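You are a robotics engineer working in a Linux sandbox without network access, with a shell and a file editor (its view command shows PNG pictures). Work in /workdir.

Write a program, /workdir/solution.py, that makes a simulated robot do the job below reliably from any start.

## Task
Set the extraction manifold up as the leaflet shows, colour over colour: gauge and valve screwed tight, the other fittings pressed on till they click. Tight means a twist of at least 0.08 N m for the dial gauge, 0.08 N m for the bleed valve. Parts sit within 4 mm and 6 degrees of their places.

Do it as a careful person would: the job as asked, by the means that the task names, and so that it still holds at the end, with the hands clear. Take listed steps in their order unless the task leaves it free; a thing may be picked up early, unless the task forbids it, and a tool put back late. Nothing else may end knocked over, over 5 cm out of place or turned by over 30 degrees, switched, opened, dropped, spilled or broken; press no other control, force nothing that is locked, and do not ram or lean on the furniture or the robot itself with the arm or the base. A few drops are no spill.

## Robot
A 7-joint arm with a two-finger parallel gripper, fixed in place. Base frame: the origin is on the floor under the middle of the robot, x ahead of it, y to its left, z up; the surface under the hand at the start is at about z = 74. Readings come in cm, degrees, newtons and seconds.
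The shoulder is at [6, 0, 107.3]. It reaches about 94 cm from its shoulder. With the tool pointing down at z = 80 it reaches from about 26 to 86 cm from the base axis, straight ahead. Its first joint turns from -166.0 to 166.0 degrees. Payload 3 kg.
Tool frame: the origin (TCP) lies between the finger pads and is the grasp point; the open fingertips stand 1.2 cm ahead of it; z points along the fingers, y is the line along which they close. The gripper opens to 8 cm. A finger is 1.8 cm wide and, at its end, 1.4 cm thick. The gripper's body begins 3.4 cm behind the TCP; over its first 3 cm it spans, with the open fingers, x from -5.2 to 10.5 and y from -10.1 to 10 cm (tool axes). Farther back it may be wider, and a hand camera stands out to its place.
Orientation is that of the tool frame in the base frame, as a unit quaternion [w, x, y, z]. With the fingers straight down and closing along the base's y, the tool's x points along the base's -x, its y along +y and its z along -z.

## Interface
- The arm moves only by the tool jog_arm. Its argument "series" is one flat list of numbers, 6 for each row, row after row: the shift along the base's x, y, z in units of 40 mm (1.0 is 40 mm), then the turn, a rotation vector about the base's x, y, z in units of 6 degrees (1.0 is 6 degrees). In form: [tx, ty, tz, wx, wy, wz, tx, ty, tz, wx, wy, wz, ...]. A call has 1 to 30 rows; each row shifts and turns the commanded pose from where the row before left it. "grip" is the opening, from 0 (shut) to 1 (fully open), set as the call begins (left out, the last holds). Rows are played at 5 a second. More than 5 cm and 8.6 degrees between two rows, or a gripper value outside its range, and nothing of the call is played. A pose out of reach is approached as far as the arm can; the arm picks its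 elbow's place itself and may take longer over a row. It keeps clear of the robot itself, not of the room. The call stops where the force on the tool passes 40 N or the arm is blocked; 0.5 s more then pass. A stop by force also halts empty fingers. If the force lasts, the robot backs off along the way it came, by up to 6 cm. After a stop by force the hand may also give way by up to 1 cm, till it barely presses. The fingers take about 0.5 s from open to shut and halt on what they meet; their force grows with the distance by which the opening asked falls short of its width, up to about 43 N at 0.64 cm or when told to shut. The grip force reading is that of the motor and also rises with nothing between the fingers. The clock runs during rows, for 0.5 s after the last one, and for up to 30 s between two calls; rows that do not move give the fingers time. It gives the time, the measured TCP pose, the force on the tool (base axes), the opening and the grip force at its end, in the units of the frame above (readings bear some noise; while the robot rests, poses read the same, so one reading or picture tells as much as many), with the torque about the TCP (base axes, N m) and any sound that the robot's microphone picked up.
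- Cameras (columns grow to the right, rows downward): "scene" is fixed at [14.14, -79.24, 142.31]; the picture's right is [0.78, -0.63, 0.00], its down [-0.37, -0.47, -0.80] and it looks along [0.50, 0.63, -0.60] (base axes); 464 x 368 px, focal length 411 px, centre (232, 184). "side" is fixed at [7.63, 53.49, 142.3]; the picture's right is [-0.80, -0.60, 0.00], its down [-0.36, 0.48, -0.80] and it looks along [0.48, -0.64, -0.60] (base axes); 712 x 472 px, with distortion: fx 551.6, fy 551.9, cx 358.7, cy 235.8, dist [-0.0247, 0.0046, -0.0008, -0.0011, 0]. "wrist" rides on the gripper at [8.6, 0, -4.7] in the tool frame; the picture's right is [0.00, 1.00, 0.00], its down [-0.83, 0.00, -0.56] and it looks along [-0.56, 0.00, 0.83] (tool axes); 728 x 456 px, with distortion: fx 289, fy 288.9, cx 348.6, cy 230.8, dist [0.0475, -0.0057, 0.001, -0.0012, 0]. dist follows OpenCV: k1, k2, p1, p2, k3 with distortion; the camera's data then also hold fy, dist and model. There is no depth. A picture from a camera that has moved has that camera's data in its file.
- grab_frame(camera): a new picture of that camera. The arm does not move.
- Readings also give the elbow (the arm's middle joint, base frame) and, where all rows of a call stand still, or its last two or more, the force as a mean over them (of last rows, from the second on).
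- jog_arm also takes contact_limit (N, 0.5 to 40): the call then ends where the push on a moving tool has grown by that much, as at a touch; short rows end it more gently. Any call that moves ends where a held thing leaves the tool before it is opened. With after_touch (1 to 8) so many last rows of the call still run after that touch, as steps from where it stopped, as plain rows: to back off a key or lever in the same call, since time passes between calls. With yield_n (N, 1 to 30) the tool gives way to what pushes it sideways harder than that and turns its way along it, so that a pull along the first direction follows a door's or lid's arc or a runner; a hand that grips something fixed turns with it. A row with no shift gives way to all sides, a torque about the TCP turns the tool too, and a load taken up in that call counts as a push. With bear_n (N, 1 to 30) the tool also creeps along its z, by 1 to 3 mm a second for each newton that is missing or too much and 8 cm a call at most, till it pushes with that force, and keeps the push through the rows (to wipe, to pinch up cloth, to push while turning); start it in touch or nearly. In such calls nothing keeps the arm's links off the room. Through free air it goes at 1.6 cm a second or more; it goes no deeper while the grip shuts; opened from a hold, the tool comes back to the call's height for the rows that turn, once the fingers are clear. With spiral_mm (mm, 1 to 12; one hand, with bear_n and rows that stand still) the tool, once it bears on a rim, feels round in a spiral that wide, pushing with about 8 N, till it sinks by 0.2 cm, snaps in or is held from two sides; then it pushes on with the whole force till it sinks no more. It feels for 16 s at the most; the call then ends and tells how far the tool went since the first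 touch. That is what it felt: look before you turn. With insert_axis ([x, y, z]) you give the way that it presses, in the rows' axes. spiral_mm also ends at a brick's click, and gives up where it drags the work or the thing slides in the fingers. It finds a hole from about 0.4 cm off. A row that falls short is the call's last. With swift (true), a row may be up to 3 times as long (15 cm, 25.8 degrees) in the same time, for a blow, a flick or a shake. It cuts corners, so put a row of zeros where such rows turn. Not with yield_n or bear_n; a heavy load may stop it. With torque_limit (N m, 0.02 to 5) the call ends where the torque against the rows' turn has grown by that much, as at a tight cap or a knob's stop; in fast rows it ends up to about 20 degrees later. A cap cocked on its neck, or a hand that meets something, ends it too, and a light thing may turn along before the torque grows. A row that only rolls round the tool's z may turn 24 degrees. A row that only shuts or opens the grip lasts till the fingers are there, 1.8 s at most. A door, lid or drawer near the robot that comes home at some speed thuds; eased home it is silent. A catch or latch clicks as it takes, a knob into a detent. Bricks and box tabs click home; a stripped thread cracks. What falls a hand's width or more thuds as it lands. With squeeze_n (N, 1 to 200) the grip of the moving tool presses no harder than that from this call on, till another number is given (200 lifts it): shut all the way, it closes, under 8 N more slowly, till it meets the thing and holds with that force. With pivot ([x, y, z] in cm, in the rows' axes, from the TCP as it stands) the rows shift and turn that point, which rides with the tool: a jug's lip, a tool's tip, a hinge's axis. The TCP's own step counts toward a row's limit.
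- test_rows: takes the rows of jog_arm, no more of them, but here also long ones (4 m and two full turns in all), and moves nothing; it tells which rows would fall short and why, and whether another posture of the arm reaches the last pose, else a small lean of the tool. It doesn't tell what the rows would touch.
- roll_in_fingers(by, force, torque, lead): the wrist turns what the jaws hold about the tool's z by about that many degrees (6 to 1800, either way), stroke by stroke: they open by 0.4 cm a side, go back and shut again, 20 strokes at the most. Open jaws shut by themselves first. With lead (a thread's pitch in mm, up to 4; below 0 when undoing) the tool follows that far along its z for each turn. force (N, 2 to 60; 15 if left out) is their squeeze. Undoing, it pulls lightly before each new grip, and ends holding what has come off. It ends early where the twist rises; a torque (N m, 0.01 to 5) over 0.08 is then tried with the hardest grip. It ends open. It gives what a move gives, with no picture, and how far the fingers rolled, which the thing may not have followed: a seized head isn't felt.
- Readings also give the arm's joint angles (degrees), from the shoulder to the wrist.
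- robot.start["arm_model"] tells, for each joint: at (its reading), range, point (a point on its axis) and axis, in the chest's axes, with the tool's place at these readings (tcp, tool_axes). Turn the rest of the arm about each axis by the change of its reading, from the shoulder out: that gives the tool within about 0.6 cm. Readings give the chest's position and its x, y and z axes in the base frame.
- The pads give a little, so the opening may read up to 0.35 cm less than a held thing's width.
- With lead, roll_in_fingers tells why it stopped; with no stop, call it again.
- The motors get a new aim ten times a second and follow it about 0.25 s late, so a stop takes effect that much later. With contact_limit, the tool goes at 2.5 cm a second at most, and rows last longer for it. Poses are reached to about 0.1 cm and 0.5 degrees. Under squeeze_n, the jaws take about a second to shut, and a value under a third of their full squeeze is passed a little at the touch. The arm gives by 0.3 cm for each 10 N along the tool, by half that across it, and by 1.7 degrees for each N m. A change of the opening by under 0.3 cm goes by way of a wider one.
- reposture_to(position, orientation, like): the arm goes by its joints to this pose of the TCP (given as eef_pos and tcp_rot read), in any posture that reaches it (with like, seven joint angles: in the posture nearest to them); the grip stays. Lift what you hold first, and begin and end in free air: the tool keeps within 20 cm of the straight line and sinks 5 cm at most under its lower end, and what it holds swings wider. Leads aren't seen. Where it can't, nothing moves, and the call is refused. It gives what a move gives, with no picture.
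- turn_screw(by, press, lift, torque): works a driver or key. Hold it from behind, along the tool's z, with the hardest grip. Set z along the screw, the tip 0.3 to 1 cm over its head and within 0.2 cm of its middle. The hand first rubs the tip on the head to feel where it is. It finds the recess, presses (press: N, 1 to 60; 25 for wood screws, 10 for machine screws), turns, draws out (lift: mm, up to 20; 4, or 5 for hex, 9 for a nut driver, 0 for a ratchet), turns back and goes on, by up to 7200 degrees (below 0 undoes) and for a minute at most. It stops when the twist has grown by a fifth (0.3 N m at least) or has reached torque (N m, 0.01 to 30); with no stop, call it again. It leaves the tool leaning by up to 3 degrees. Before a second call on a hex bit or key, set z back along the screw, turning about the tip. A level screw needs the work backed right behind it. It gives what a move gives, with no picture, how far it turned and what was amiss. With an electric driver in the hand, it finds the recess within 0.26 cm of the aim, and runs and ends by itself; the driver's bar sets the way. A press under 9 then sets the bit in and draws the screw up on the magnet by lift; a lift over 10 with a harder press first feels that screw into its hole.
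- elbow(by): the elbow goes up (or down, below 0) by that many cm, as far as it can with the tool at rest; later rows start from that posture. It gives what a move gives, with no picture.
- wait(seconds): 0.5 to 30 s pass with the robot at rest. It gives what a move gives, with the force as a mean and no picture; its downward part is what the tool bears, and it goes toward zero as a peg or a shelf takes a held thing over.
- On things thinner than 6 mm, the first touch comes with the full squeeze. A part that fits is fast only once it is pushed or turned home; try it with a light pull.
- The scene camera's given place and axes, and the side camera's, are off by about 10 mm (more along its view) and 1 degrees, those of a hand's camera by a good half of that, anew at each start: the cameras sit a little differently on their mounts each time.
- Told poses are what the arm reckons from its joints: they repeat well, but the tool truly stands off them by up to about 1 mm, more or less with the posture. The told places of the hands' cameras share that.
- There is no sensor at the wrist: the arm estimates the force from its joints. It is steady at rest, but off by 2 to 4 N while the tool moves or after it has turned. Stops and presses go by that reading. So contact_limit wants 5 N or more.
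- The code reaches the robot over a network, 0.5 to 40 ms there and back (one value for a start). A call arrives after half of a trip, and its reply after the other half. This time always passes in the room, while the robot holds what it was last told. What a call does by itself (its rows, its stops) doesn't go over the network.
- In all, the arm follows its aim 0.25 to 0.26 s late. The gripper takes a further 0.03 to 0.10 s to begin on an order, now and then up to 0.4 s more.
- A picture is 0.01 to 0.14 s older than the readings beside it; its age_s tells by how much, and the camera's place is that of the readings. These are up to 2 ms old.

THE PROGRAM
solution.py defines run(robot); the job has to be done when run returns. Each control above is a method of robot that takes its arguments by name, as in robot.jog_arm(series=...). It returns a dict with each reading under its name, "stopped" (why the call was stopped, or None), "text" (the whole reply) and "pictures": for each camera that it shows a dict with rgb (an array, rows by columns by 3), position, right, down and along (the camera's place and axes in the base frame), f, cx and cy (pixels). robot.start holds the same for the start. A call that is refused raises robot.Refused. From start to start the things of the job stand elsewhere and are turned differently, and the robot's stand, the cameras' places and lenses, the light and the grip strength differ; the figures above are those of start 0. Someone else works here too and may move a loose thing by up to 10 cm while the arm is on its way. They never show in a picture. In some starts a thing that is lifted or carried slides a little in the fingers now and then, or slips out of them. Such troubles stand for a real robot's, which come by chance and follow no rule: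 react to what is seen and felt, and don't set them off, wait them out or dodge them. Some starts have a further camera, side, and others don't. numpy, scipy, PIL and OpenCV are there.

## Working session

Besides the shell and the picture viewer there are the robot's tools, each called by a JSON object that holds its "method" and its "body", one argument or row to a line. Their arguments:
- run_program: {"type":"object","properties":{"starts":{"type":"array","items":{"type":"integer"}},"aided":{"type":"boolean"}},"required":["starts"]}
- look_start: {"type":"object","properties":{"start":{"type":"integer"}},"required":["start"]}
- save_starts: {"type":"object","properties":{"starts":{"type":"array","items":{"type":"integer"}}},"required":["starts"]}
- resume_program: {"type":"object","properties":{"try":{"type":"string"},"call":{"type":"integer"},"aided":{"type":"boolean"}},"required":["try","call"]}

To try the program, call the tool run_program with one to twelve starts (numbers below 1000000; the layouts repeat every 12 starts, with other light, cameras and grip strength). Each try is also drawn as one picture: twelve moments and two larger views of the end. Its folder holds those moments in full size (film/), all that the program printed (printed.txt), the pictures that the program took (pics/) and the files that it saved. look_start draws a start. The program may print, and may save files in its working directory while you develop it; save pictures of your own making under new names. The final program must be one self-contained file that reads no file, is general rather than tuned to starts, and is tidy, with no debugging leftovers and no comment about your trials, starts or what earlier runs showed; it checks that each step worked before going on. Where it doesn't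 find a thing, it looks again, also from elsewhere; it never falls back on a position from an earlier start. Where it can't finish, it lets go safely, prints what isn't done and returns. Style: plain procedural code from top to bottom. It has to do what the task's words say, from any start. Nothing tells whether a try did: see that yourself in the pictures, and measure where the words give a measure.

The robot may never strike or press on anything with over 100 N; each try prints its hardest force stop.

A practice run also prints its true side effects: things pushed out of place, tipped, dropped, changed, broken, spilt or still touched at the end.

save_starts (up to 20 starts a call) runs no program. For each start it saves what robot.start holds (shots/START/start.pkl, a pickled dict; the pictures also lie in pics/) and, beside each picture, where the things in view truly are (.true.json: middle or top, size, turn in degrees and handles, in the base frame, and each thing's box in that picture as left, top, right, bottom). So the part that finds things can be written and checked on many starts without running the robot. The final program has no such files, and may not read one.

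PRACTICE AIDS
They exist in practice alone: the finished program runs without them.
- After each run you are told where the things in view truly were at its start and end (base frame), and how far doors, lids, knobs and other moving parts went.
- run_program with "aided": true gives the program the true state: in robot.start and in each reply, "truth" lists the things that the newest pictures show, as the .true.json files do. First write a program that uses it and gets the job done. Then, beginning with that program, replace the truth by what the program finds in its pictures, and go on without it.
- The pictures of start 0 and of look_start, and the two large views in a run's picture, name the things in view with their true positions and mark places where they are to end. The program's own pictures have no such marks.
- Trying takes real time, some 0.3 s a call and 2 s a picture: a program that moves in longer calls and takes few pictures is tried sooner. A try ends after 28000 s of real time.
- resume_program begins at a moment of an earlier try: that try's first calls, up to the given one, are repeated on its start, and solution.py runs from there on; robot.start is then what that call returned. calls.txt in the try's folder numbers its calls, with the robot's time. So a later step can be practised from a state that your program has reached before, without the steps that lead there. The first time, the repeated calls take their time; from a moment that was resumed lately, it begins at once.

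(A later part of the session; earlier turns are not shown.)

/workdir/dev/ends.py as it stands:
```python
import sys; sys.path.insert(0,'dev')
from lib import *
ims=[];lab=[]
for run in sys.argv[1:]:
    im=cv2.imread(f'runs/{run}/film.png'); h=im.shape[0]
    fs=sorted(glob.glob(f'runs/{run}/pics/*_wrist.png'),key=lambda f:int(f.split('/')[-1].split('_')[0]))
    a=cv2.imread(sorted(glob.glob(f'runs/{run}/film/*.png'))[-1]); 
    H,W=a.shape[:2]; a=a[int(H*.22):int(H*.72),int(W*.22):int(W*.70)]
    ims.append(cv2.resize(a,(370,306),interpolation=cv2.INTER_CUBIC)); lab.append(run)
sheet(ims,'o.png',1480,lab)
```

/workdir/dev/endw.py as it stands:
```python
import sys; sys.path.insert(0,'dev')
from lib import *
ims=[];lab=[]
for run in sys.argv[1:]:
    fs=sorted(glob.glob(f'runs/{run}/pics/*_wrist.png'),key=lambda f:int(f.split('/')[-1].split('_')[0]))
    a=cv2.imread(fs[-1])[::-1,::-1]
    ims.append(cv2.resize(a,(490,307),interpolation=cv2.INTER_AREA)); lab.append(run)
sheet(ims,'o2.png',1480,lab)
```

View /workdir/o.png

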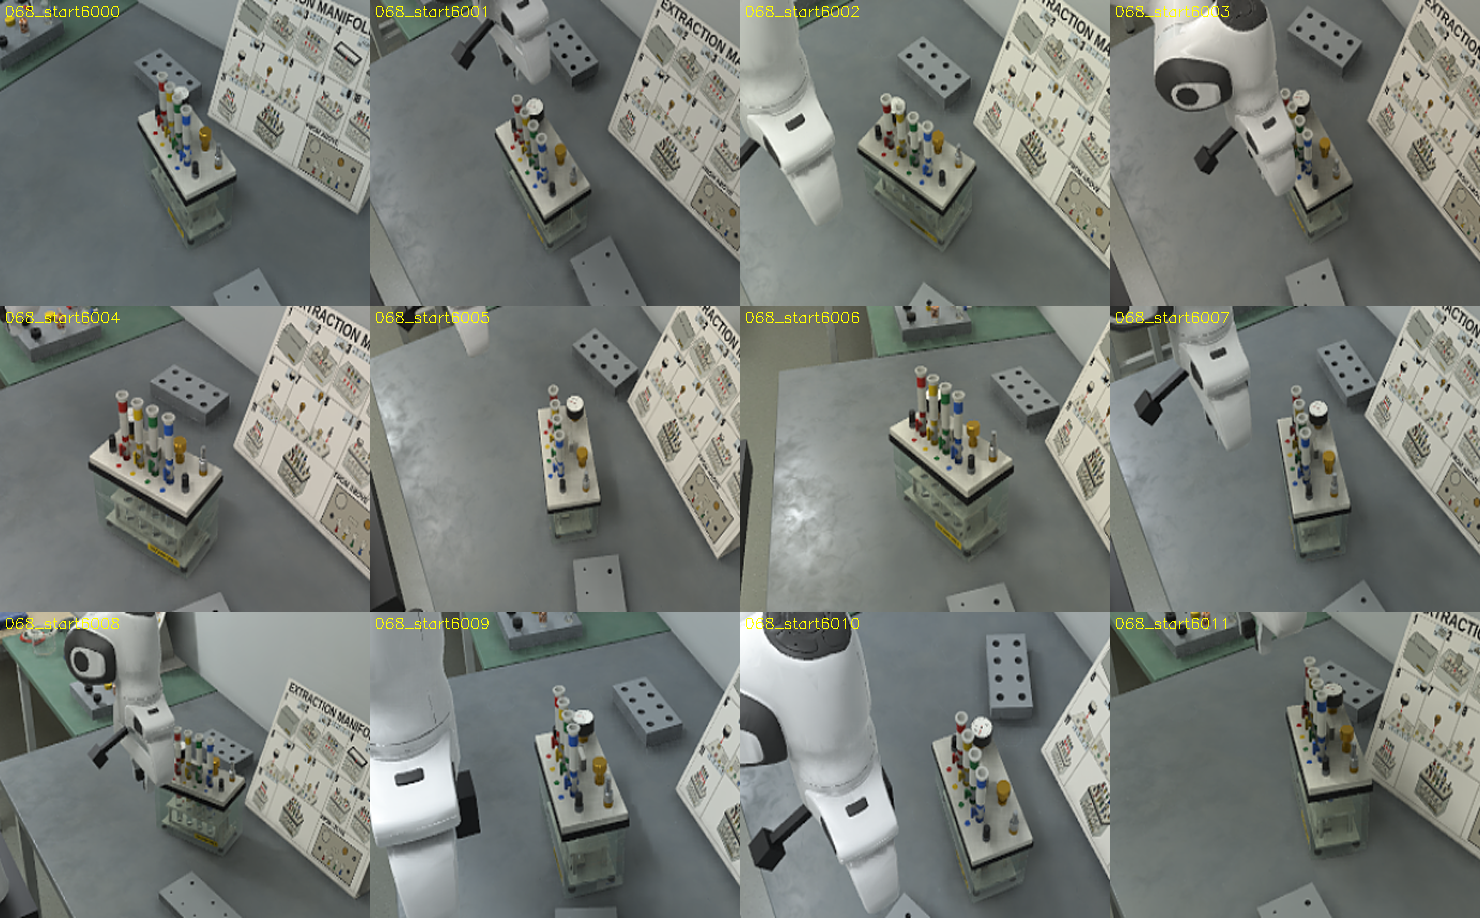

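View /workdir/o2.png

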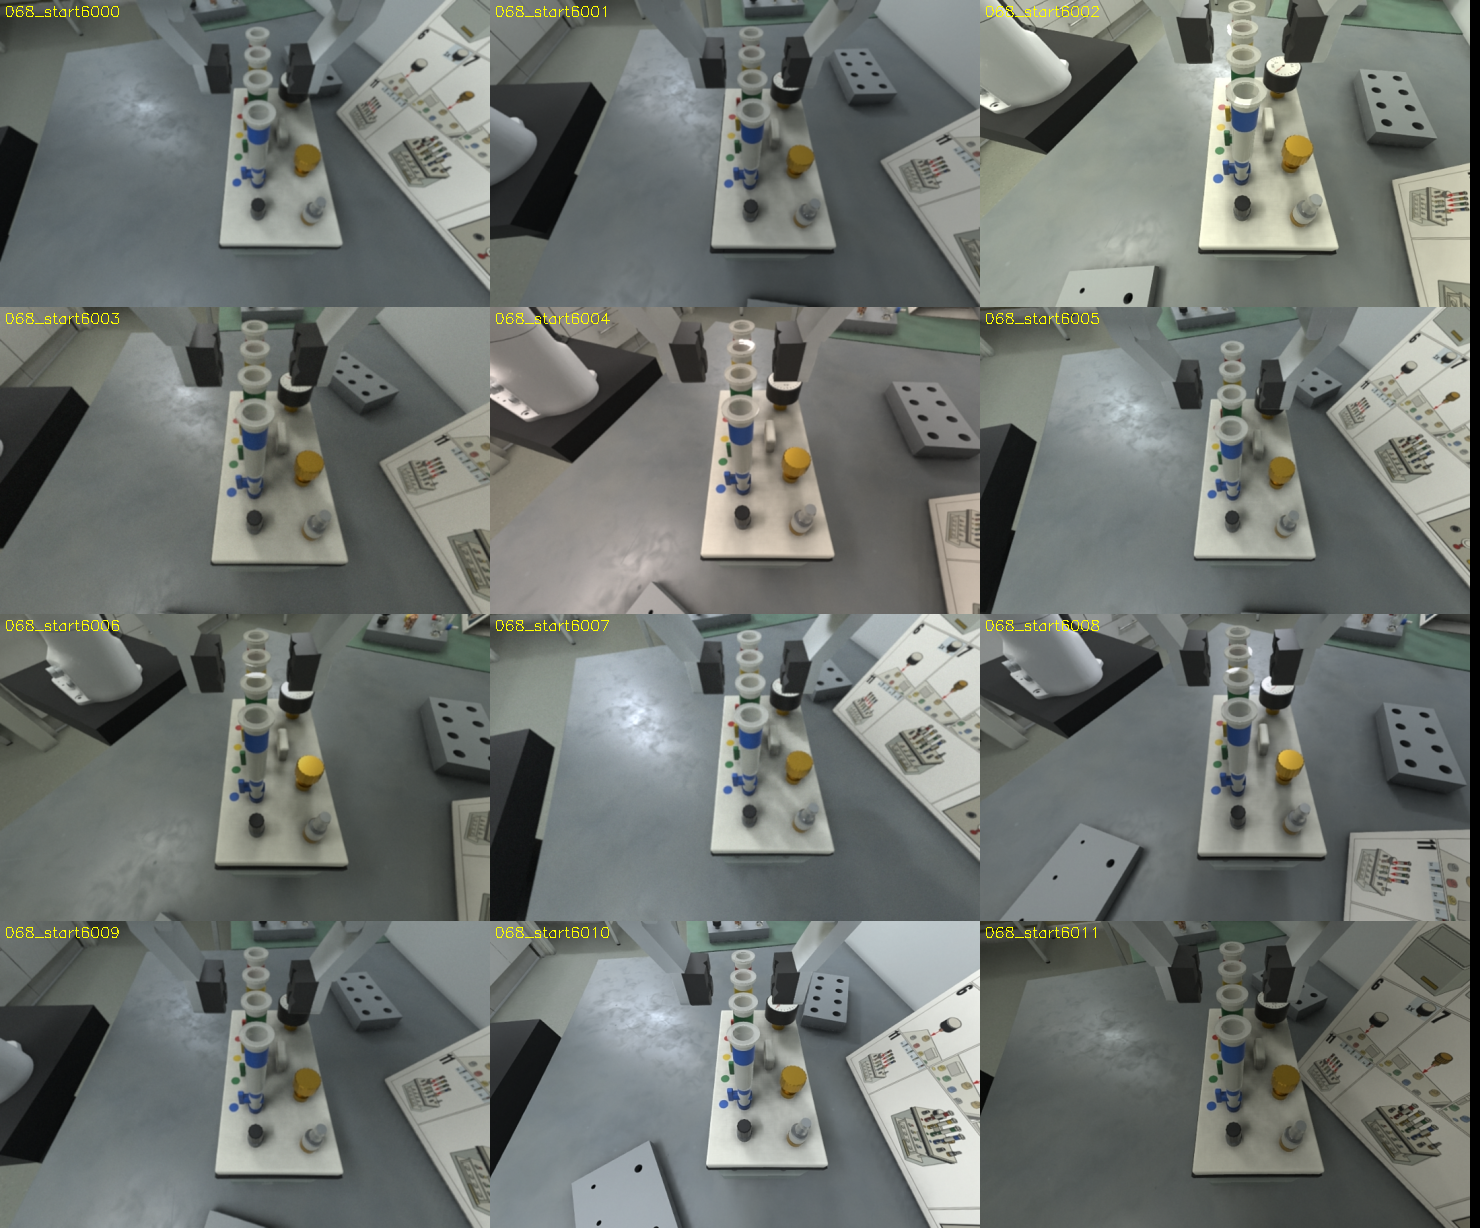

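View /workdir/runs/068_start6009/film.png

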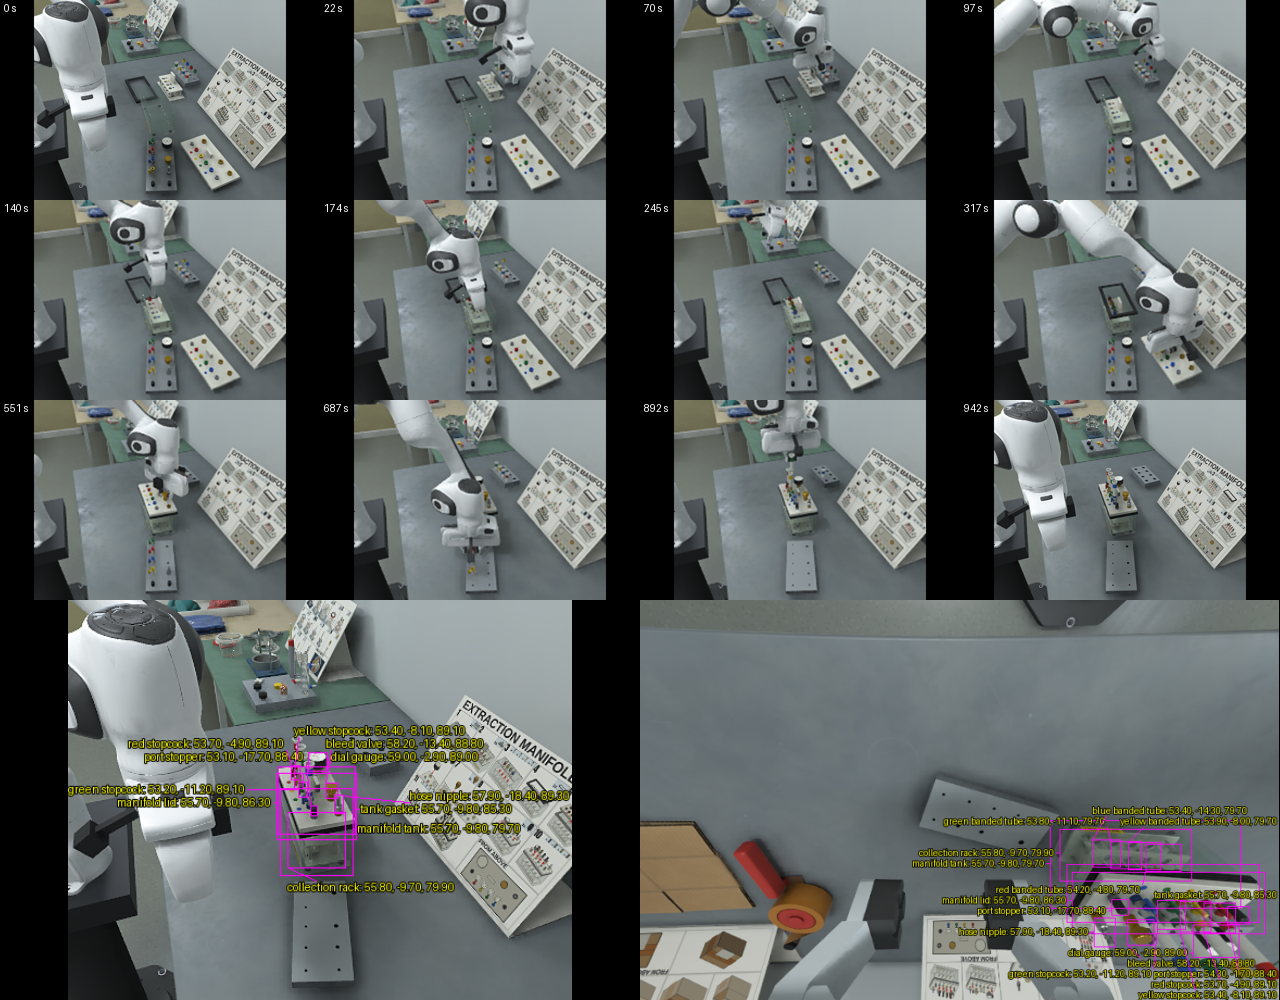

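{"method": "run_program", "body": {
  "starts": [7008,7009,7010,7011,7012,7013,7014,7015,7016,7017,7018,7019]
}}

```text
start 7008: the program ran to its end; ended at 911 s after 459 calls; force stops 0; side effects: none; picture: runs/069_start7008/film.png
truly, at the start (base frame, cm): manifold tank middle [61.6, -10.0, 79.7], turned -110.0 degrees; collection rack middle [69.9, 18.8, 78.9], turned -88.0 degrees; tank gasket middle [56.4, 15.0, 74.5], turned -99.0 degrees; manifold lid middle [70.5, -36.2, 77.0], turned -108.0 degrees; red banded tube middle [85.6, 14.4, 78.9], turned -101.0 degrees; yellow banded tube middle [87.2, 23.1, 78.9], turned -101.0 degrees; green banded tube middle [84.8, 10.1, 78.9], turned -101.0 degrees; blue banded tube middle [86.4, 18.8, 78.9], turned -101.0 degrees; dial gauge middle [55.3, -33.6, 77.1], turned -113.0 degrees; bleed valve middle [52.3, -40.8, 76.9], turned -113.0 degrees; hose nipple middle [50.6, -44.8, 77.4], turned -113.0 degrees; port stopper middle [43.9, -46.8, 76.5], turned -113.0 degrees; port stopper middle [48.9, -48.9, 76.5], turned -113.0 degrees; red stopcock middle [48.6, -34.5, 77.2], turned -113.0 degrees; yellow stopcock middle [45.2, -42.6, 77.2], turned -113.0 degrees; green stopcock middle [50.3, -30.4, 77.2], turned -113.0 degrees
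truly, at the end (base frame, cm): manifold tank middle [61.6, -10.0, 79.7], turned -110.0 degrees; collection rack middle [61.8, -10.0, 79.9], turned -110.0 degrees; tank gasket middle [61.7, -10.0, 85.3], turned -110.0 degrees; manifold lid middle [61.7, -10.1, 86.3], turned -110.0 degrees; red banded tube middle [61.5, -4.9, 79.7], turned -110.0 degrees; yellow banded tube middle [60.5, -7.9, 79.7], turned -109.0 degrees; green banded tube middle [59.4, -10.7, 79.7], turned -91.0 degrees; blue banded tube middle [58.4, -13.8, 79.7], turned -110.0 degrees; dial gauge middle [66.8, -4.3, 89.0], turned -103.0 degrees; bleed valve middle [63.2, -14.3, 88.8], turned -101.0 degrees; hose nipple middle [61.5, -19.0, 89.3], turned -110.0 degrees; port stopper middle [62.5, -1.9, 88.4], turned 160.0 degrees; port stopper middle [57.1, -17.0, 88.4], turned -20.0 degrees; red stopcock middle [61.0, -4.8, 89.1], turned -110.0 degrees; yellow stopcock middle [59.9, -7.8, 89.1], turned -109.0 degrees; green stopcock middle [58.9, -10.8, 89.1], turned -110.0 degrees

start 7009: the program ran to its end; ended at 882 s after 454 calls; force stops 0; side effects: none; picture: runs/069_start7009/film.png
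truly, at the start (base frame, cm): manifold tank middle [54.4, -11.4, 79.7], turned -95.0 degrees; collection rack middle [69.3, 13.5, 78.9], turned -90.0 degrees; tank gasket middle [47.6, 17.5, 74.5], turned -102.0 degrees; manifold lid middle [69.1, -39.2, 77.0], turned -96.0 degrees; red banded tube middle [85.1, 14.2, 78.9], turned -95.0 degrees; yellow banded tube middle [85.9, 22.9, 78.9], turned -95.0 degrees; green banded tube middle [84.7, 9.8, 78.9], turned -95.0 degrees; blue banded tube middle [85.5, 18.5, 78.9], turned -95.0 degrees; dial gauge middle [57.9, -30.2, 77.1], turned -101.0 degrees; bleed valve middle [56.5, -37.8, 76.9], turned -101.0 degrees; hose nipple middle [55.6, -42.1, 77.4], turned -101.0 degrees; port stopper middle [49.5, -45.4, 76.5], turned -101.0 degrees; port stopper middle [54.8, -46.5, 76.5], turned -101.0 degrees; red stopcock middle [51.6, -32.4, 77.2], turned -101.0 degrees; yellow stopcock middle [49.9, -41.0, 77.2], turned -101.0 degrees; green stopcock middle [52.4, -28.1, 77.2], turned -101.0 degrees
truly, at the end (base frame, cm): manifold tank middle [54.3, -11.4, 79.7], turned -95.0 degrees; collection rack middle [54.4, -11.2, 79.9], turned -95.0 degrees; tank gasket middle [54.3, -11.3, 85.3], turned -95.0 degrees; manifold lid middle [54.3, -11.5, 86.3], turned -95.0 degrees; red banded tube middle [52.9, -6.4, 79.7], turned -94.0 degrees; yellow banded tube middle [52.6, -9.4, 79.7], turned -94.0 degrees; green banded tube middle [52.4, -12.6, 79.7], turned -112.0 degrees; blue banded tube middle [52.1, -15.9, 79.7], turned -93.0 degrees; dial gauge middle [57.7, -4.5, 89.0], turned -178.0 degrees; bleed valve middle [56.8, -15.1, 88.8], turned -89.0 degrees; hose nipple middle [56.4, -20.1, 89.3], turned -94.0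 degrees; port stopper middle [53.0, -3.3, 88.4], turned 175.0 degrees; port stopper middle [51.6, -19.3, 88.4], turned -5.0 degrees; red stopcock middle [52.3, -6.5, 89.1], turned -95.0 degrees; yellow stopcock middle [52.0, -9.7, 89.1], turned -95.0 degrees; green stopcock middle [51.8, -12.8, 89.1], turned -95.0 degrees

start 7010: the program ran to its end; ended at 902 s after 458 calls; force stops 0; side effects: none; picture: runs/069_start7010/film.png
truly, at the start (base frame, cm): manifold tank middle [59.5, -10.9, 79.7], turned -74.0 degrees; collection rack middle [69.2, 14.8, 78.9], turned -90.0 degrees; tank gasket middle [55.1, 19.0, 74.5], turned -102.0 degrees; manifold lid middle [70.8, -39.0, 77.0], turned -94.0 degrees; red banded tube middle [83.9, 11.1, 78.9], turned -84.0 degrees; yellow banded tube middle [83.0, 19.9, 78.9], turned -84.0 degrees; green banded tube middle [84.3, 6.7, 78.9], turned -84.0 degrees; blue banded tube middle [83.4, 15.5, 78.9], turned -84.0 degrees; dial gauge middle [49.2, -28.7, 77.1], turned -71.0 degrees; bleed valve middle [51.7, -36.1, 76.9], turned -71.0 degrees; hose nipple middle [53.1, -40.3, 77.4], turned -71.0 degrees; port stopper middle [49.4, -46.2, 76.5], turned -71.0 degrees; port stopper middle [54.5, -44.4, 76.5], turned -71.0 degrees; red stopcock middle [44.8, -33.8, 77.2], turned -71.0 degrees; yellow stopcock middle [47.6, -42.1, 77.2], turned -71.0 degrees; green stopcock middle [43.4, -29.6, 77.2], turned -71.0 degrees
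truly, at the end (base frame, cm): manifold tank middle [59.5, -10.9, 79.7], turned -74.0 degrees; collection rack middle [59.6, -10.7, 79.9], turned -74.0 degrees; tank gasket middle [59.6, -10.9, 85.3], turned -74.0 degrees; manifold lid middle [59.6, -11.0, 86.3], turned -74.0 degrees; red banded tube middle [56.4, -6.7, 79.7], turned -74.0 degrees; yellow banded tube middle [57.2, -9.7, 79.7], turned -74.0 degrees; green banded tube middle [58.2, -12.7, 79.7], turned -32.0 degrees; blue banded tube middle [59.0, -15.8, 79.7], turned -73.0 degrees; dial gauge middle [60.3, -3.3, 89.0], turned -69.0 degrees; bleed valve middle [63.3, -13.5, 88.8], turned -67.0 degrees; hose nipple middle [64.6, -18.3, 89.3], turned -74.0 degrees; port stopper middle [55.5, -3.9, 88.4], turned -164.0 degrees; port stopper middle [59.9, -19.2, 88.4], turned 16.0 degrees; red stopcock middle [56.0, -7.0, 89.1], turned -74.0 degrees; yellow stopcock middle [56.8, -10.1, 89.1], turned -74.0 degrees; green stopcock middle [57.7, -13.2, 89.1], turned -74.0 degrees

start 7011: the program ran to its end; ended at 477 s after 220 calls; force stops 0; side effects: none; picture: runs/069_start7011/film.png
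truly, at the start (base frame, cm): manifold tank middle [59.6, -10.2, 79.7], turned -94.0 degrees; collection rack middle [68.4, 15.3, 78.9], turned -88.0 degrees; tank gasket middle [43.1, 10.3, 74.5], turned -94.0 degrees; manifold lid middle [67.9, -38.8, 77.0], turned -114.0 degrees; red banded tube middle [86.0, 16.8, 78.9], turned -71.0 degrees; yellow banded tube middle [83.1, 25.1, 78.9], turned -71.0 degrees; green banded tube middle [87.5, 12.7, 78.9], turned -71.0 degrees; blue banded tube middle [84.5, 21.0, 78.9], turned -71.0 degrees; dial gauge middle [52.6, -28.2, 77.1], turned -102.0 degrees; bleed valve middle [50.9, -35.8, 76.9], turned -102.0 degrees; hose nipple middle [50.0, -40.1, 77.4], turned -102.0 degrees; port stopper middle [43.8, -43.3, 76.5], turned -102.0 degrees; port stopper middle [49.0, -44.4, 76.5], turned -102.0 degrees; red stopcock middle [46.2, -30.3, 77.2], turned -102.0 degrees; yellow stopcock middle [44.3, -38.9, 77.2], turned -102.0 degrees; green stopcock middle [47.1, -26.0, 77.2], turned -102.0 degrees
truly, at the end (base frame, cm): manifold tank middle [66.3, -12.6, 79.7], turned -94.0 degrees; collection rack middle [66.2, -12.5, 79.9], turned -94.0 degrees; tank gasket middle [61.0, -10.2, 81.3], turned -103.0 degrees; manifold lid middle [67.9, -38.8, 77.0], turned -114.0 degrees; red banded tube middle [64.5, -7.7, 79.7], turned -110.0 degrees; yellow banded tube middle [64.3, -10.9, 79.7], turned -94.0 degrees; green banded tube middle [64.1, -13.9, 79.7], turned -94.0 degrees; blue banded tube middle [63.8, -17.1, 79.7], turned -114.0 degrees; dial gauge middle [52.6, -28.2, 77.1], turned -102.0 degrees; bleed valve middle [50.9, -35.8, 76.9], turned -102.0 degrees; hose nipple middle [50.0, -40.1, 77.4], turned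 -102.0 degrees; port stopper middle [43.8, -43.3, 76.5], turned -102.0 degrees; port stopper middle [49.0, -44.4, 76.5], turned -102.0 degrees; red stopcock middle [46.2, -30.3, 77.2], turned -102.0 degrees; yellow stopcock middle [44.3, -38.9, 77.2], turned -102.0 degrees; green stopcock middle [47.1, -26.0, 77.2], turned -102.0 degrees
Trouble: the gasket is not seen in its place.
Trouble: the fingers did not get round the gasket.
Trouble: the fingers did not get round the gasket.
Trouble: there is no room for the hand at the gasket.
Stopped: the gasket could not be put in its place. Not done: gasket, lid, gauge, valve, nipple, left stopper, right stopper, red stopcock, yellow stopcock, green stopcock, blue stopcock, red cartridge, yellow cartridge, green cartridge, blue cartridge.

start 7012: the program ran to its end; ended at 913 s after 462 calls; force stops 0; side effects: none; picture: runs/069_start7012/film.png
truly, at the start (base frame, cm): manifold tank middle [56.8, -9.4, 79.7], turned -70.0 degrees; collection rack middle [68.5, 17.8, 78.9], turned -93.0 degrees; tank gasket middle [52.9, 16.8, 74.5], turned -73.0 degrees; manifold lid middle [69.6, -37.5, 77.0], turned -117.0 degrees; red banded tube middle [86.1, 16.2, 78.9], turned -77.0 degrees; yellow banded tube middle [84.1, 24.8, 78.9], turned -77.0 degrees; green banded tube middle [87.1, 11.9, 78.9], turned -77.0 degrees; blue banded tube middle [85.1, 20.5, 78.9], turned -77.0 degrees; dial gauge middle [54.9, -29.9, 77.1], turned -103.0 degrees; bleed valve middle [53.1, -37.5, 76.9], turned -103.0 degrees; hose nipple middle [52.1, -41.8, 77.4], turned -103.0 degrees; port stopper middle [45.8, -44.8, 76.5], turned -103.0 degrees; port stopper middle [51.1, -46.1, 76.5], turned -103.0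 degrees; red stopcock middle [48.5, -31.9, 77.2], turned -103.0 degrees; yellow stopcock middle [46.4, -40.5, 77.2], turned -103.0 degrees; green stopcock middle [49.5, -27.6, 77.2], turned -103.0 degrees
truly, at the end (base frame, cm): manifold tank middle [56.8, -9.4, 79.7], turned -70.0 degrees; collection rack middle [56.8, -9.3, 79.9], turned -70.0 degrees; tank gasket middle [56.8, -9.4, 85.3], turned -70.0 degrees; manifold lid middle [56.8, -9.5, 86.3], turned -70.0 degrees; red banded tube middle [53.4, -5.5, 79.7], turned -70.0 degrees; yellow banded tube middle [54.5, -8.5, 79.7], turned -71.0 degrees; green banded tube middle [55.5, -11.4, 79.7], turned -71.0 degrees; blue banded tube middle [56.5, -14.4, 79.7], turned -69.0 degrees; dial gauge middle [57.0, -1.7, 89.0], turned -153.0 degrees; bleed valve middle [60.6, -11.7, 88.8], turned 156.0 degrees; hose nipple middle [62.3, -16.4, 89.3], turned -71.0 degrees; port stopper middle [52.2, -2.6, 88.4], turned -160.0 degrees; port stopper middle [57.6, -17.7, 88.4], turned 20.0 degrees; red stopcock middle [52.9, -5.7, 89.1], turned -71.0 degrees; yellow stopcock middle [54.0, -8.8, 89.1], turned -71.0 degrees; green stopcock middle [55.1, -11.8, 89.1], turned -71.0 degrees

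start 7013: the program ran to its end; ended at 888 s after 464 calls; force stops 0; side effects: none; picture: runs/069_start7013/film.png
truly, at the start (base frame, cm): manifold tank middle [58.2, -11.5, 79.7], turned -109.0 degrees; collection rack middle [69.1, 16.1, 78.9], turned -100.0 degrees; tank gasket middle [44.4, 15.9, 74.5], turned -84.0 degrees; manifold lid middle [71.4, -38.6, 77.0], turned -92.0 degrees; red banded tube middle [86.0, 13.3, 78.9], turned -77.0 degrees; yellow banded tube middle [84.0, 21.9, 78.9], turned -77.0 degrees; green banded tube middle [87.0, 9.0, 78.9], turned -77.0 degrees; blue banded tube middle [85.0, 17.6, 78.9], turned -77.0 degrees; dial gauge middle [58.3, -31.2, 77.1], turned -111.0 degrees; bleed valve middle [55.5, -38.5, 76.9], turned -111.0 degrees; hose nipple middle [53.9, -42.6, 77.4], turned -111.0 degrees; port stopper middle [47.3, -44.7, 76.5], turned -111.0 degrees; port stopper middle [52.3, -46.7, 76.5], turned -111.0 degrees; red stopcock middle [51.7, -32.2, 77.2], turned -111.0 degrees; yellow stopcock middle [48.5, -40.4, 77.2], turned -111.0 degrees; green stopcock middle [53.3, -28.2, 77.2], turned -111.0 degrees
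truly, at the end (base frame, cm): manifold tank middle [58.2, -11.5, 79.7], turned -109.0 degrees; collection rack middle [58.3, -11.5, 79.9], turned -109.0 degrees; tank gasket middle [58.2, -11.5, 85.3], turned -109.0 degrees; manifold lid middle [58.3, -11.5, 86.3], turned -109.0 degrees; red banded tube middle [58.0, -6.4, 79.7], turned -109.0 degrees; yellow banded tube middle [57.0, -9.3, 79.7], turned -109.0 degrees; green banded tube middle [55.9, -12.3, 79.7], turned -109.0 degrees; blue banded tube middle [54.8, -15.4, 79.7], turned -110.0 degrees; dial gauge middle [63.3, -5.6, 89.0], turned 48.0 degrees; bleed valve middle [59.8, -15.6, 88.8], turned -101.0 degrees; hose nipple middle [58.2, -20.4, 89.3], turned -109.0 degrees; port stopper middle [59.0, -3.3, 88.4], turned 161.0 degrees; port stopper middle [53.8, -18.4, 88.4], turned -19.0 degrees; red stopcock middle [57.5, -6.2, 89.1], turned -109.0 degrees; yellow stopcock middle [56.5, -9.2, 89.1], turned -109.0 degrees; green stopcock middle [55.4, -12.2, 89.1], turned -109.0 degrees
Trouble: the fingers did not get round the green tube.

start 7014: the program ran to its end; ended at 886 s after 452 calls; force stops 0; side effects: none; picture: runs/069_start7014/film.png
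truly, at the start (base frame, cm): manifold tank middle [56.7, -11.1, 79.7], turned -62.0 degrees; collection rack middle [67.9, 16.4, 78.9], turned -90.0 degrees; tank gasket middle [50.4, 18.9, 74.5], turned -90.0 degrees; manifold lid middle [74.3, -34.6, 77.0], turned -89.0 degrees; red banded tube middle [85.3, 16.8, 78.9], turned -80.0 degrees; yellow banded tube middle [83.7, 25.4, 78.9], turned -80.0 degrees; green banded tube middle [86.0, 12.4, 78.9], turned -80.0 degrees; blue banded tube middle [84.5, 21.1, 78.9], turned -80.0 degrees; dial gauge middle [59.4, -32.6, 77.1], turned -89.0 degrees; bleed valve middle [59.5, -40.4, 76.9], turned -89.0 degrees; hose nipple middle [59.6, -44.8, 77.4], turned -89.0 degrees; port stopper middle [54.3, -49.3, 76.5], turned -89.0 degrees; port stopper middle [59.7, -49.2, 76.5], turned -89.0 degrees; red stopcock middle [53.6, -36.1, 77.2], turned -89.0 degrees; yellow stopcock middle [53.8, -44.9, 77.2], turned -89.0 degrees; green stopcock middle [53.6, -31.7, 77.2], turned -89.0 degrees
truly, at the end (base frame, cm): manifold tank middle [56.7, -11.1, 79.7], turned -62.0 degrees; collection rack middle [56.8, -11.0, 79.9], turned -62.0 degrees; tank gasket middle [56.8, -11.1, 85.3], turned -62.0 degrees; manifold lid middle [56.8, -11.2, 86.3], turned -61.0 degrees; red banded tube middle [52.7, -7.8, 79.7], turned -63.0 degrees; yellow banded tube middle [54.3, -10.5, 79.7], turned -62.0 degrees; green banded tube middle [55.7, -13.3, 79.7], turned -20.0 degrees; blue banded tube middle [57.3, -16.2, 79.7], turned -65.0 degrees; dial gauge middle [55.8, -3.5, 89.0], turned -145.0 degrees; bleed valve middle [60.8, -12.8, 88.8], turned -55.0 degrees; hose nipple middle [63.2, -17.2, 89.3], turned -61.0 degrees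; port stopper middle [51.2, -5.1, 88.4], turned -151.0 degrees; port stopper middle [58.8, -19.2, 88.4], turned 29.0 degrees; red stopcock middle [52.3, -8.1, 89.1], turned -61.0 degrees; yellow stopcock middle [53.9, -11.0, 89.1], turned -61.0 degrees; green stopcock middle [55.4, -13.8, 89.1], turned -61.0 degrees

start 7015: the program ran to its end; ended at 896 s after 455 calls; force stops 0; side effects: none; picture: runs/069_start7015/film.png
truly, at the start (base frame, cm): manifold tank middle [55.8, -10.0, 79.7], turned -110.0 degrees; collection rack middle [69.5, 16.3, 78.9], turned -82.0 degrees; tank gasket middle [56.7, 14.5, 74.5], turned -91.0 degrees; manifold lid middle [71.9, -28.9, 77.0], turned -92.0 degrees; red banded tube middle [85.0, 15.1, 78.9], turned -97.0 degrees; yellow banded tube middle [86.1, 23.8, 78.9], turned -97.0 degrees; green banded tube middle [84.5, 10.7, 78.9], turned -97.0 degrees; blue banded tube middle [85.6, 19.4, 78.9], turned -97.0 degrees; dial gauge middle [54.5, -31.8, 77.1], turned -88.0 degrees; bleed valve middle [54.7, -39.6, 76.9], turned -88.0 degrees; hose nipple middle [54.9, -44.0, 77.4], turned -88.0 degrees; port stopper middle [49.6, -48.6, 76.5], turned -88.0 degrees; port stopper middle [55.0, -48.4, 76.5], turned -88.0 degrees; red stopcock middle [48.8, -35.4, 77.2], turned -88.0 degrees; yellow stopcock middle [49.1, -44.2, 77.2], turned -88.0 degrees; green stopcock middle [48.6, -31.0, 77.2], turned -88.0 degrees
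truly, at the end (base frame, cm): manifold tank middle [55.9, -10.0, 79.7], turned -110.0 degrees; collection rack middle [56.0, -9.9, 79.9], turned -110.0 degrees; tank gasket middle [55.9, -10.0, 85.3], turned -110.0 degrees; manifold lid middle [55.8, -10.0, 86.3], turned -110.0 degrees; red banded tube middle [55.7, -4.8, 79.7], turned -92.0 degrees; yellow banded tube middle [54.6, -7.7, 79.7], turned -110.0 degrees; green banded tube middle [53.7, -10.7, 79.7], turned -65.0 degrees; blue banded tube middle [52.5, -13.7, 79.7], turned -113.0 degrees; dial gauge middle [60.9, -4.2, 89.0], turned 167.0 degrees; bleed valve middle [57.3, -14.2, 88.8], turned -103.0 degrees; hose nipple middle [55.6, -18.9, 89.3], turned -110.0 degrees; port stopper middle [56.7, -1.8, 88.4], turned 160.0 degrees; port stopper middle [51.2, -16.9, 88.4], turned -110.0 degrees; red stopcock middle [55.2, -4.7, 89.1], turned -110.0 degrees; yellow stopcock middle [54.1, -7.7, 89.1], turned -110.0 degrees; green stopcock middle [53.0, -10.7, 89.1], turned -110.0 degrees

start 7016: the program ran to its end; ended at 896 s after 459 calls; force stops 0; side effects: none; picture: runs/069_start7016/film.png
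truly, at the start (base frame, cm): manifold tank middle [61.6, -10.0, 79.7], turned -63.0 degrees; collection rack middle [68.3, 14.1, 78.9], turned -86.0 degrees; tank gasket middle [55.1, 18.2, 74.5], turned -85.0 degrees; manifold lid middle [64.9, -38.9, 77.0], turned -92.0 degrees; red banded tube middle [86.8, 12.6, 78.9], turned -78.0 degrees; yellow banded tube middle [84.9, 21.2, 78.9], turned -78.0 degrees; green banded tube middle [87.7, 8.3, 78.9], turned -78.0 degrees; blue banded tube middle [85.8, 16.9, 78.9], turned -78.0 degrees; dial gauge middle [49.4, -27.2, 77.1], turned -81.0 degrees; bleed valve middle [50.5, -34.9, 76.9], turned -81.0 degrees; hose nipple middle [51.2, -39.3, 77.4], turned -81.0 degrees; port stopper middle [46.5, -44.4, 76.5], turned -81.0 degrees; port stopper middle [51.8, -43.6, 76.5], turned -81.0 degrees; red stopcock middle [44.1, -31.4, 77.2], turned -81.0 degrees; yellow stopcock middle [45.4, -40.1, 77.2], turned -81.0 degrees; green stopcock middle [43.5, -27.1, 77.2], turned -81.0 degrees
truly, at the end (base frame, cm): manifold tank middle [61.6, -10.0, 79.7], turned -63.0 degrees; collection rack middle [61.7, -9.8, 79.9], turned -63.0 degrees; tank gasket middle [61.7, -9.9, 85.3], turned -63.0 degrees; manifold lid middle [61.7, -9.9, 86.3], turned -63.0 degrees; red banded tube middle [57.8, -6.5, 79.7], turned -45.0 degrees; yellow banded tube middle [59.2, -9.4, 79.7], turned -62.0 degrees; green banded tube middle [60.7, -12.0, 79.7], turned -63.0 degrees; blue banded tube middle [62.1, -15.0, 79.7], turned -64.0 degrees; dial gauge middle [60.9, -2.3, 89.0], turned -57.0 degrees; bleed valve middle [65.7, -11.7, 88.8], turned -54.0 degrees; hose nipple middle [68.0, -16.1, 89.3], turned -62.0 degrees; port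 stopper middle [56.3, -3.7, 88.4], turned -153.0 degrees; port stopper middle [63.6, -18.0, 88.4], turned 28.0 degrees; red stopcock middle [57.3, -6.8, 89.1], turned -62.0 degrees; yellow stopcock middle [58.8, -9.6, 89.1], turned -63.0 degrees; green stopcock middle [60.3, -12.5, 89.1], turned -63.0 degrees

start 7017: the program ran to its end; ended at 1017 s after 506 calls; force stops 0; side effects: none; picture: runs/069_start7017/film.png
truly, at the start (base frame, cm): manifold tank middle [55.7, -9.8, 79.7], turned -94.0 degrees; collection rack middle [69.9, 9.8, 78.9], turned -90.0 degrees; tank gasket middle [55.3, 15.7, 74.5], turned -88.0 degrees; manifold lid middle [64.7, -39.4, 77.0], turned -86.0 degrees; red banded tube middle [84.2, 15.5, 78.9], turned -88.0 degrees; yellow banded tube middle [83.8, 24.3, 78.9], turned -88.0 degrees; green banded tube middle [84.3, 11.1, 78.9], turned -88.0 degrees; blue banded tube middle [84.0, 19.9, 78.9], turned -88.0 degrees; dial gauge middle [53.6, -27.8, 77.1], turned -108.0 degrees; bleed valve middle [51.1, -35.2, 76.9], turned -108.0 degrees; hose nipple middle [49.7, -39.3, 77.4], turned -108.0 degrees; port stopper middle [43.2, -41.8, 76.5], turned -108.0 degrees; port stopper middle [48.4, -43.5, 76.5], turned -108.0 degrees; red stopcock middle [47.0, -29.2, 77.2], turned -108.0 degrees; yellow stopcock middle [44.2, -37.5, 77.2], turned -108.0 degrees; green stopcock middle [48.3, -25.0, 77.2], turned -108.0 degrees
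truly, at the end (base frame, cm): manifold tank middle [55.7, -9.8, 79.7], turned -94.0 degrees; collection rack middle [55.8, -9.8, 79.9], turned -94.0 degrees; tank gasket middle [55.7, -9.8, 85.3], turned -94.0 degrees; manifold lid middle [55.8, -9.9, 86.3], turned -94.0 degrees; red banded tube middle [54.1, -4.9, 79.7], turned -94.0 degrees; yellow banded tube middle [53.9, -8.1, 79.7], turned -94.0 degrees; green banded tube middle [53.7, -11.2, 79.7], turned -94.0 degrees; blue banded tube middle [53.5, -14.4, 79.7], turned -94.0 degrees; dial gauge middle [59.1, -2.9, 89.0], turned -177.0 degrees; bleed valve middle [58.3, -13.5, 88.8], turned -86.0 degrees; hose nipple middle [57.9, -18.5, 89.3], turned -94.0 degrees; port stopper middle [54.4, -1.7, 88.4], turned 165.0 degrees; port stopper middle [53.2, -17.7, 88.4], turned -29.0 degrees; red stopcock middle [53.7, -4.9, 89.1], turned -94.0 degrees; yellow stopcock middle [53.5, -8.1, 89.1], turned -94.0 degrees; green stopcock middle [53.2, -11.3, 89.1], turned -95.0 degrees
Trouble: the rack slipped out of the fingers.
Trouble: the rack slipped out of the fingers.
Trouble: the arm was stopped in row 2: the held thing left the tool; the commanded pose is now the measured one.
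Trouble: the lid slipped out of the fingers.

start 7018: the program ran to its end; ended at 900 s after 457 calls; force stops 0; side effects: none; picture: runs/069_start7018/film.png
truly, at the start (base frame, cm): manifold tank middle [61.6, -9.6, 79.7], turned -100.0 degrees; collection rack middle [69.9, 13.5, 78.9], turned -91.0 degrees; tank gasket middle [53.9, 15.4, 74.5], turned -92.0 degrees; manifold lid middle [70.2, -35.1, 77.0], turned -85.0 degrees; red banded tube middle [85.3, 12.7, 78.9], turned -118.0 degrees; yellow banded tube middle [89.5, 20.4, 78.9], turned -118.0 degrees; green banded tube middle [83.3, 8.8, 78.9], turned -118.0 degrees; blue banded tube middle [87.4, 16.5, 78.9], turned -118.0 degrees; dial gauge middle [43.5, -16.0, 77.1], turned -68.0 degrees; bleed valve middle [46.5, -23.2, 76.9], turned -68.0 degrees; hose nipple middle [48.2, -27.3, 77.4], turned -68.0 degrees; port stopper middle [44.9, -33.4, 76.5], turned -68.0 degrees; port stopper middle [49.9, -31.3, 76.5], turned -68.0 degrees; red stopcock middle [39.4, -21.4, 77.2], turned -68.0 degrees; yellow stopcock middle [42.8, -29.5, 77.2], turned -68.0 degrees; green stopcock middle [37.8, -17.3, 77.2], turned -68.0 degrees
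truly, at the end (base frame, cm): manifold tank middle [61.6, -9.6, 79.7], turned -100.0 degrees; collection rack middle [61.7, -9.5, 79.9], turned -100.0 degrees; tank gasket middle [61.7, -9.7, 85.3], turned -100.0 degrees; manifold lid middle [61.7, -9.8, 86.3], turned -100.0 degrees; red banded tube middle [60.5, -4.5, 79.7], turned -100.0 degrees; yellow banded tube middle [60.0, -7.6, 79.7], turned -140.0 degrees; green banded tube middle [59.5, -10.7, 79.7], turned -101.0 degrees; blue banded tube middle [58.9, -13.8, 79.7], turned -118.0 degrees; dial gauge middle [65.6, -3.1, 89.0], turned -93.0 degrees; bleed valve middle [63.9, -13.6, 88.8], turned -88.0 degrees; hose nipple middle [63.1, -18.5, 89.3], turned -100.0 degrees; port stopper middle [61.0, -1.5, 88.4], turned 170.0 degrees; port stopper middle [58.4, -17.3, 88.4], turned -99.0 degrees; red stopcock middle [60.1, -4.6, 89.1], turned -99.0 degrees; yellow stopcock middle [59.6, -7.8, 89.1], turned -99.0 degrees; green stopcock middle [59.0, -10.9, 89.1], turned -99.0 degrees

start 7019: the program ran to its end; ended at 882 s after 453 calls; force stops 0; side effects: none; picture: runs/069_start7019/film.png
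truly, at the start (base frame, cm): manifold tank middle [62.4, -9.2, 79.7], turned -111.0 degrees; collection rack middle [71.7, 16.7, 78.9], turned -94.0 degrees; tank gasket middle [57.6, 15.9, 74.5], turned -86.0 degrees; manifold lid middle [62.3, -40.4, 77.0], turned -98.0 degrees; red banded tube middle [87.8, 15.3, 78.9], turned -80.0 degrees; yellow banded tube middle [86.3, 23.9, 78.9], turned -80.0 degrees; green banded tube middle [88.6, 10.9, 78.9], turned -80.0 degrees; blue banded tube middle [87.0, 19.6, 78.9], turned -80.0 degrees; dial gauge middle [48.0, -25.0, 77.1], turned -97.0 degrees; bleed valve middle [47.0, -32.7, 76.9], turned -97.0 degrees; hose nipple middle [46.5, -37.1, 77.4], turned -97.0 degrees; port stopper middle [40.7, -40.9, 76.5], turned -97.0 degrees; port stopper middle [46.0, -41.5, 76.5], turned -97.0 degrees; red stopcock middle [41.8, -27.7, 77.2], turned -97.0 degrees; yellow stopcock middle [40.7, -36.4, 77.2], turned -97.0 degrees; green stopcock middle [42.3, -23.3, 77.2], turned -97.0 degrees
truly, at the end (base frame, cm): manifold tank middle [62.4, -9.2, 79.7], turned -111.0 degrees; collection rack middle [62.5, -9.1, 79.9], turned -111.0 degrees; tank gasket middle [62.5, -9.2, 85.3], turned -111.0 degrees; manifold lid middle [62.4, -9.2, 86.3], turned -111.0 degrees; red banded tube middle [62.3, -3.9, 79.7], turned -111.0 degrees; yellow banded tube middle [61.2, -6.8, 79.7], turned -111.0 degrees; green banded tube middle [60.1, -9.8, 79.7], turned -110.0 degrees; blue banded tube middle [58.9, -12.7, 79.7], turned -111.0 degrees; dial gauge middle [67.7, -3.6, 89.0], turned 164.0 degrees; bleed valve middle [63.8, -13.4, 88.8], turned -104.0 degrees; hose nipple middle [62.0, -18.1, 89.3], turned -112.0 degrees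; port stopper middle [63.5, -1.1, 88.4], turned 159.0 degrees; port stopper middle [57.7, -16.0, 88.4], turned -112.0 degrees; red stopcock middle [61.9, -3.9, 89.1], turned -112.0 degrees; yellow stopcock middle [60.8, -6.9, 89.1], turned -111.0 degrees; green stopcock middle [59.6, -9.8, 89.1], turned -111.0 degrees
```

```bash
cd /workdir && cmp solution.py dev/solution_068.py && echo same && wc -l solution.py && python3 dev/ends.py $(ls runs | grep '^069_') && python3 dev/endw.py $(ls runs | grep '^069_'); ls runs/069_start7011 runs/069_start7011/film; cat runs/069_start7011/printed.txt
```

```text
same
1924 solution.py
runs/069_start7011:
calls.txt
film
film.png
pics
printed.txt
solution.py

runs/069_start7011/film:
00_0s.png
01_23s.png
02_50s.png
03_76s.png
04_101s.png
05_124s.png
06_156s.png
07_184s.png
08_232s.png
09_312s.png
10_397s.png
11_477s.png
Trouble: the gasket is not seen in its place.
Trouble: the fingers did not get round the gasket.
Trouble: the fingers did not get round the gasket.
Trouble: there is no room for the hand at the gasket.
Stopped: the gasket could not be put in its place. Not done: gasket, lid, gauge, valve, nipple, left stopper, right stopper, red stopcock, yellow stopcock, green stopcock, blue stopcock, red cartridge, yellow cartridge, green cartridge, blue cartridge.
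```

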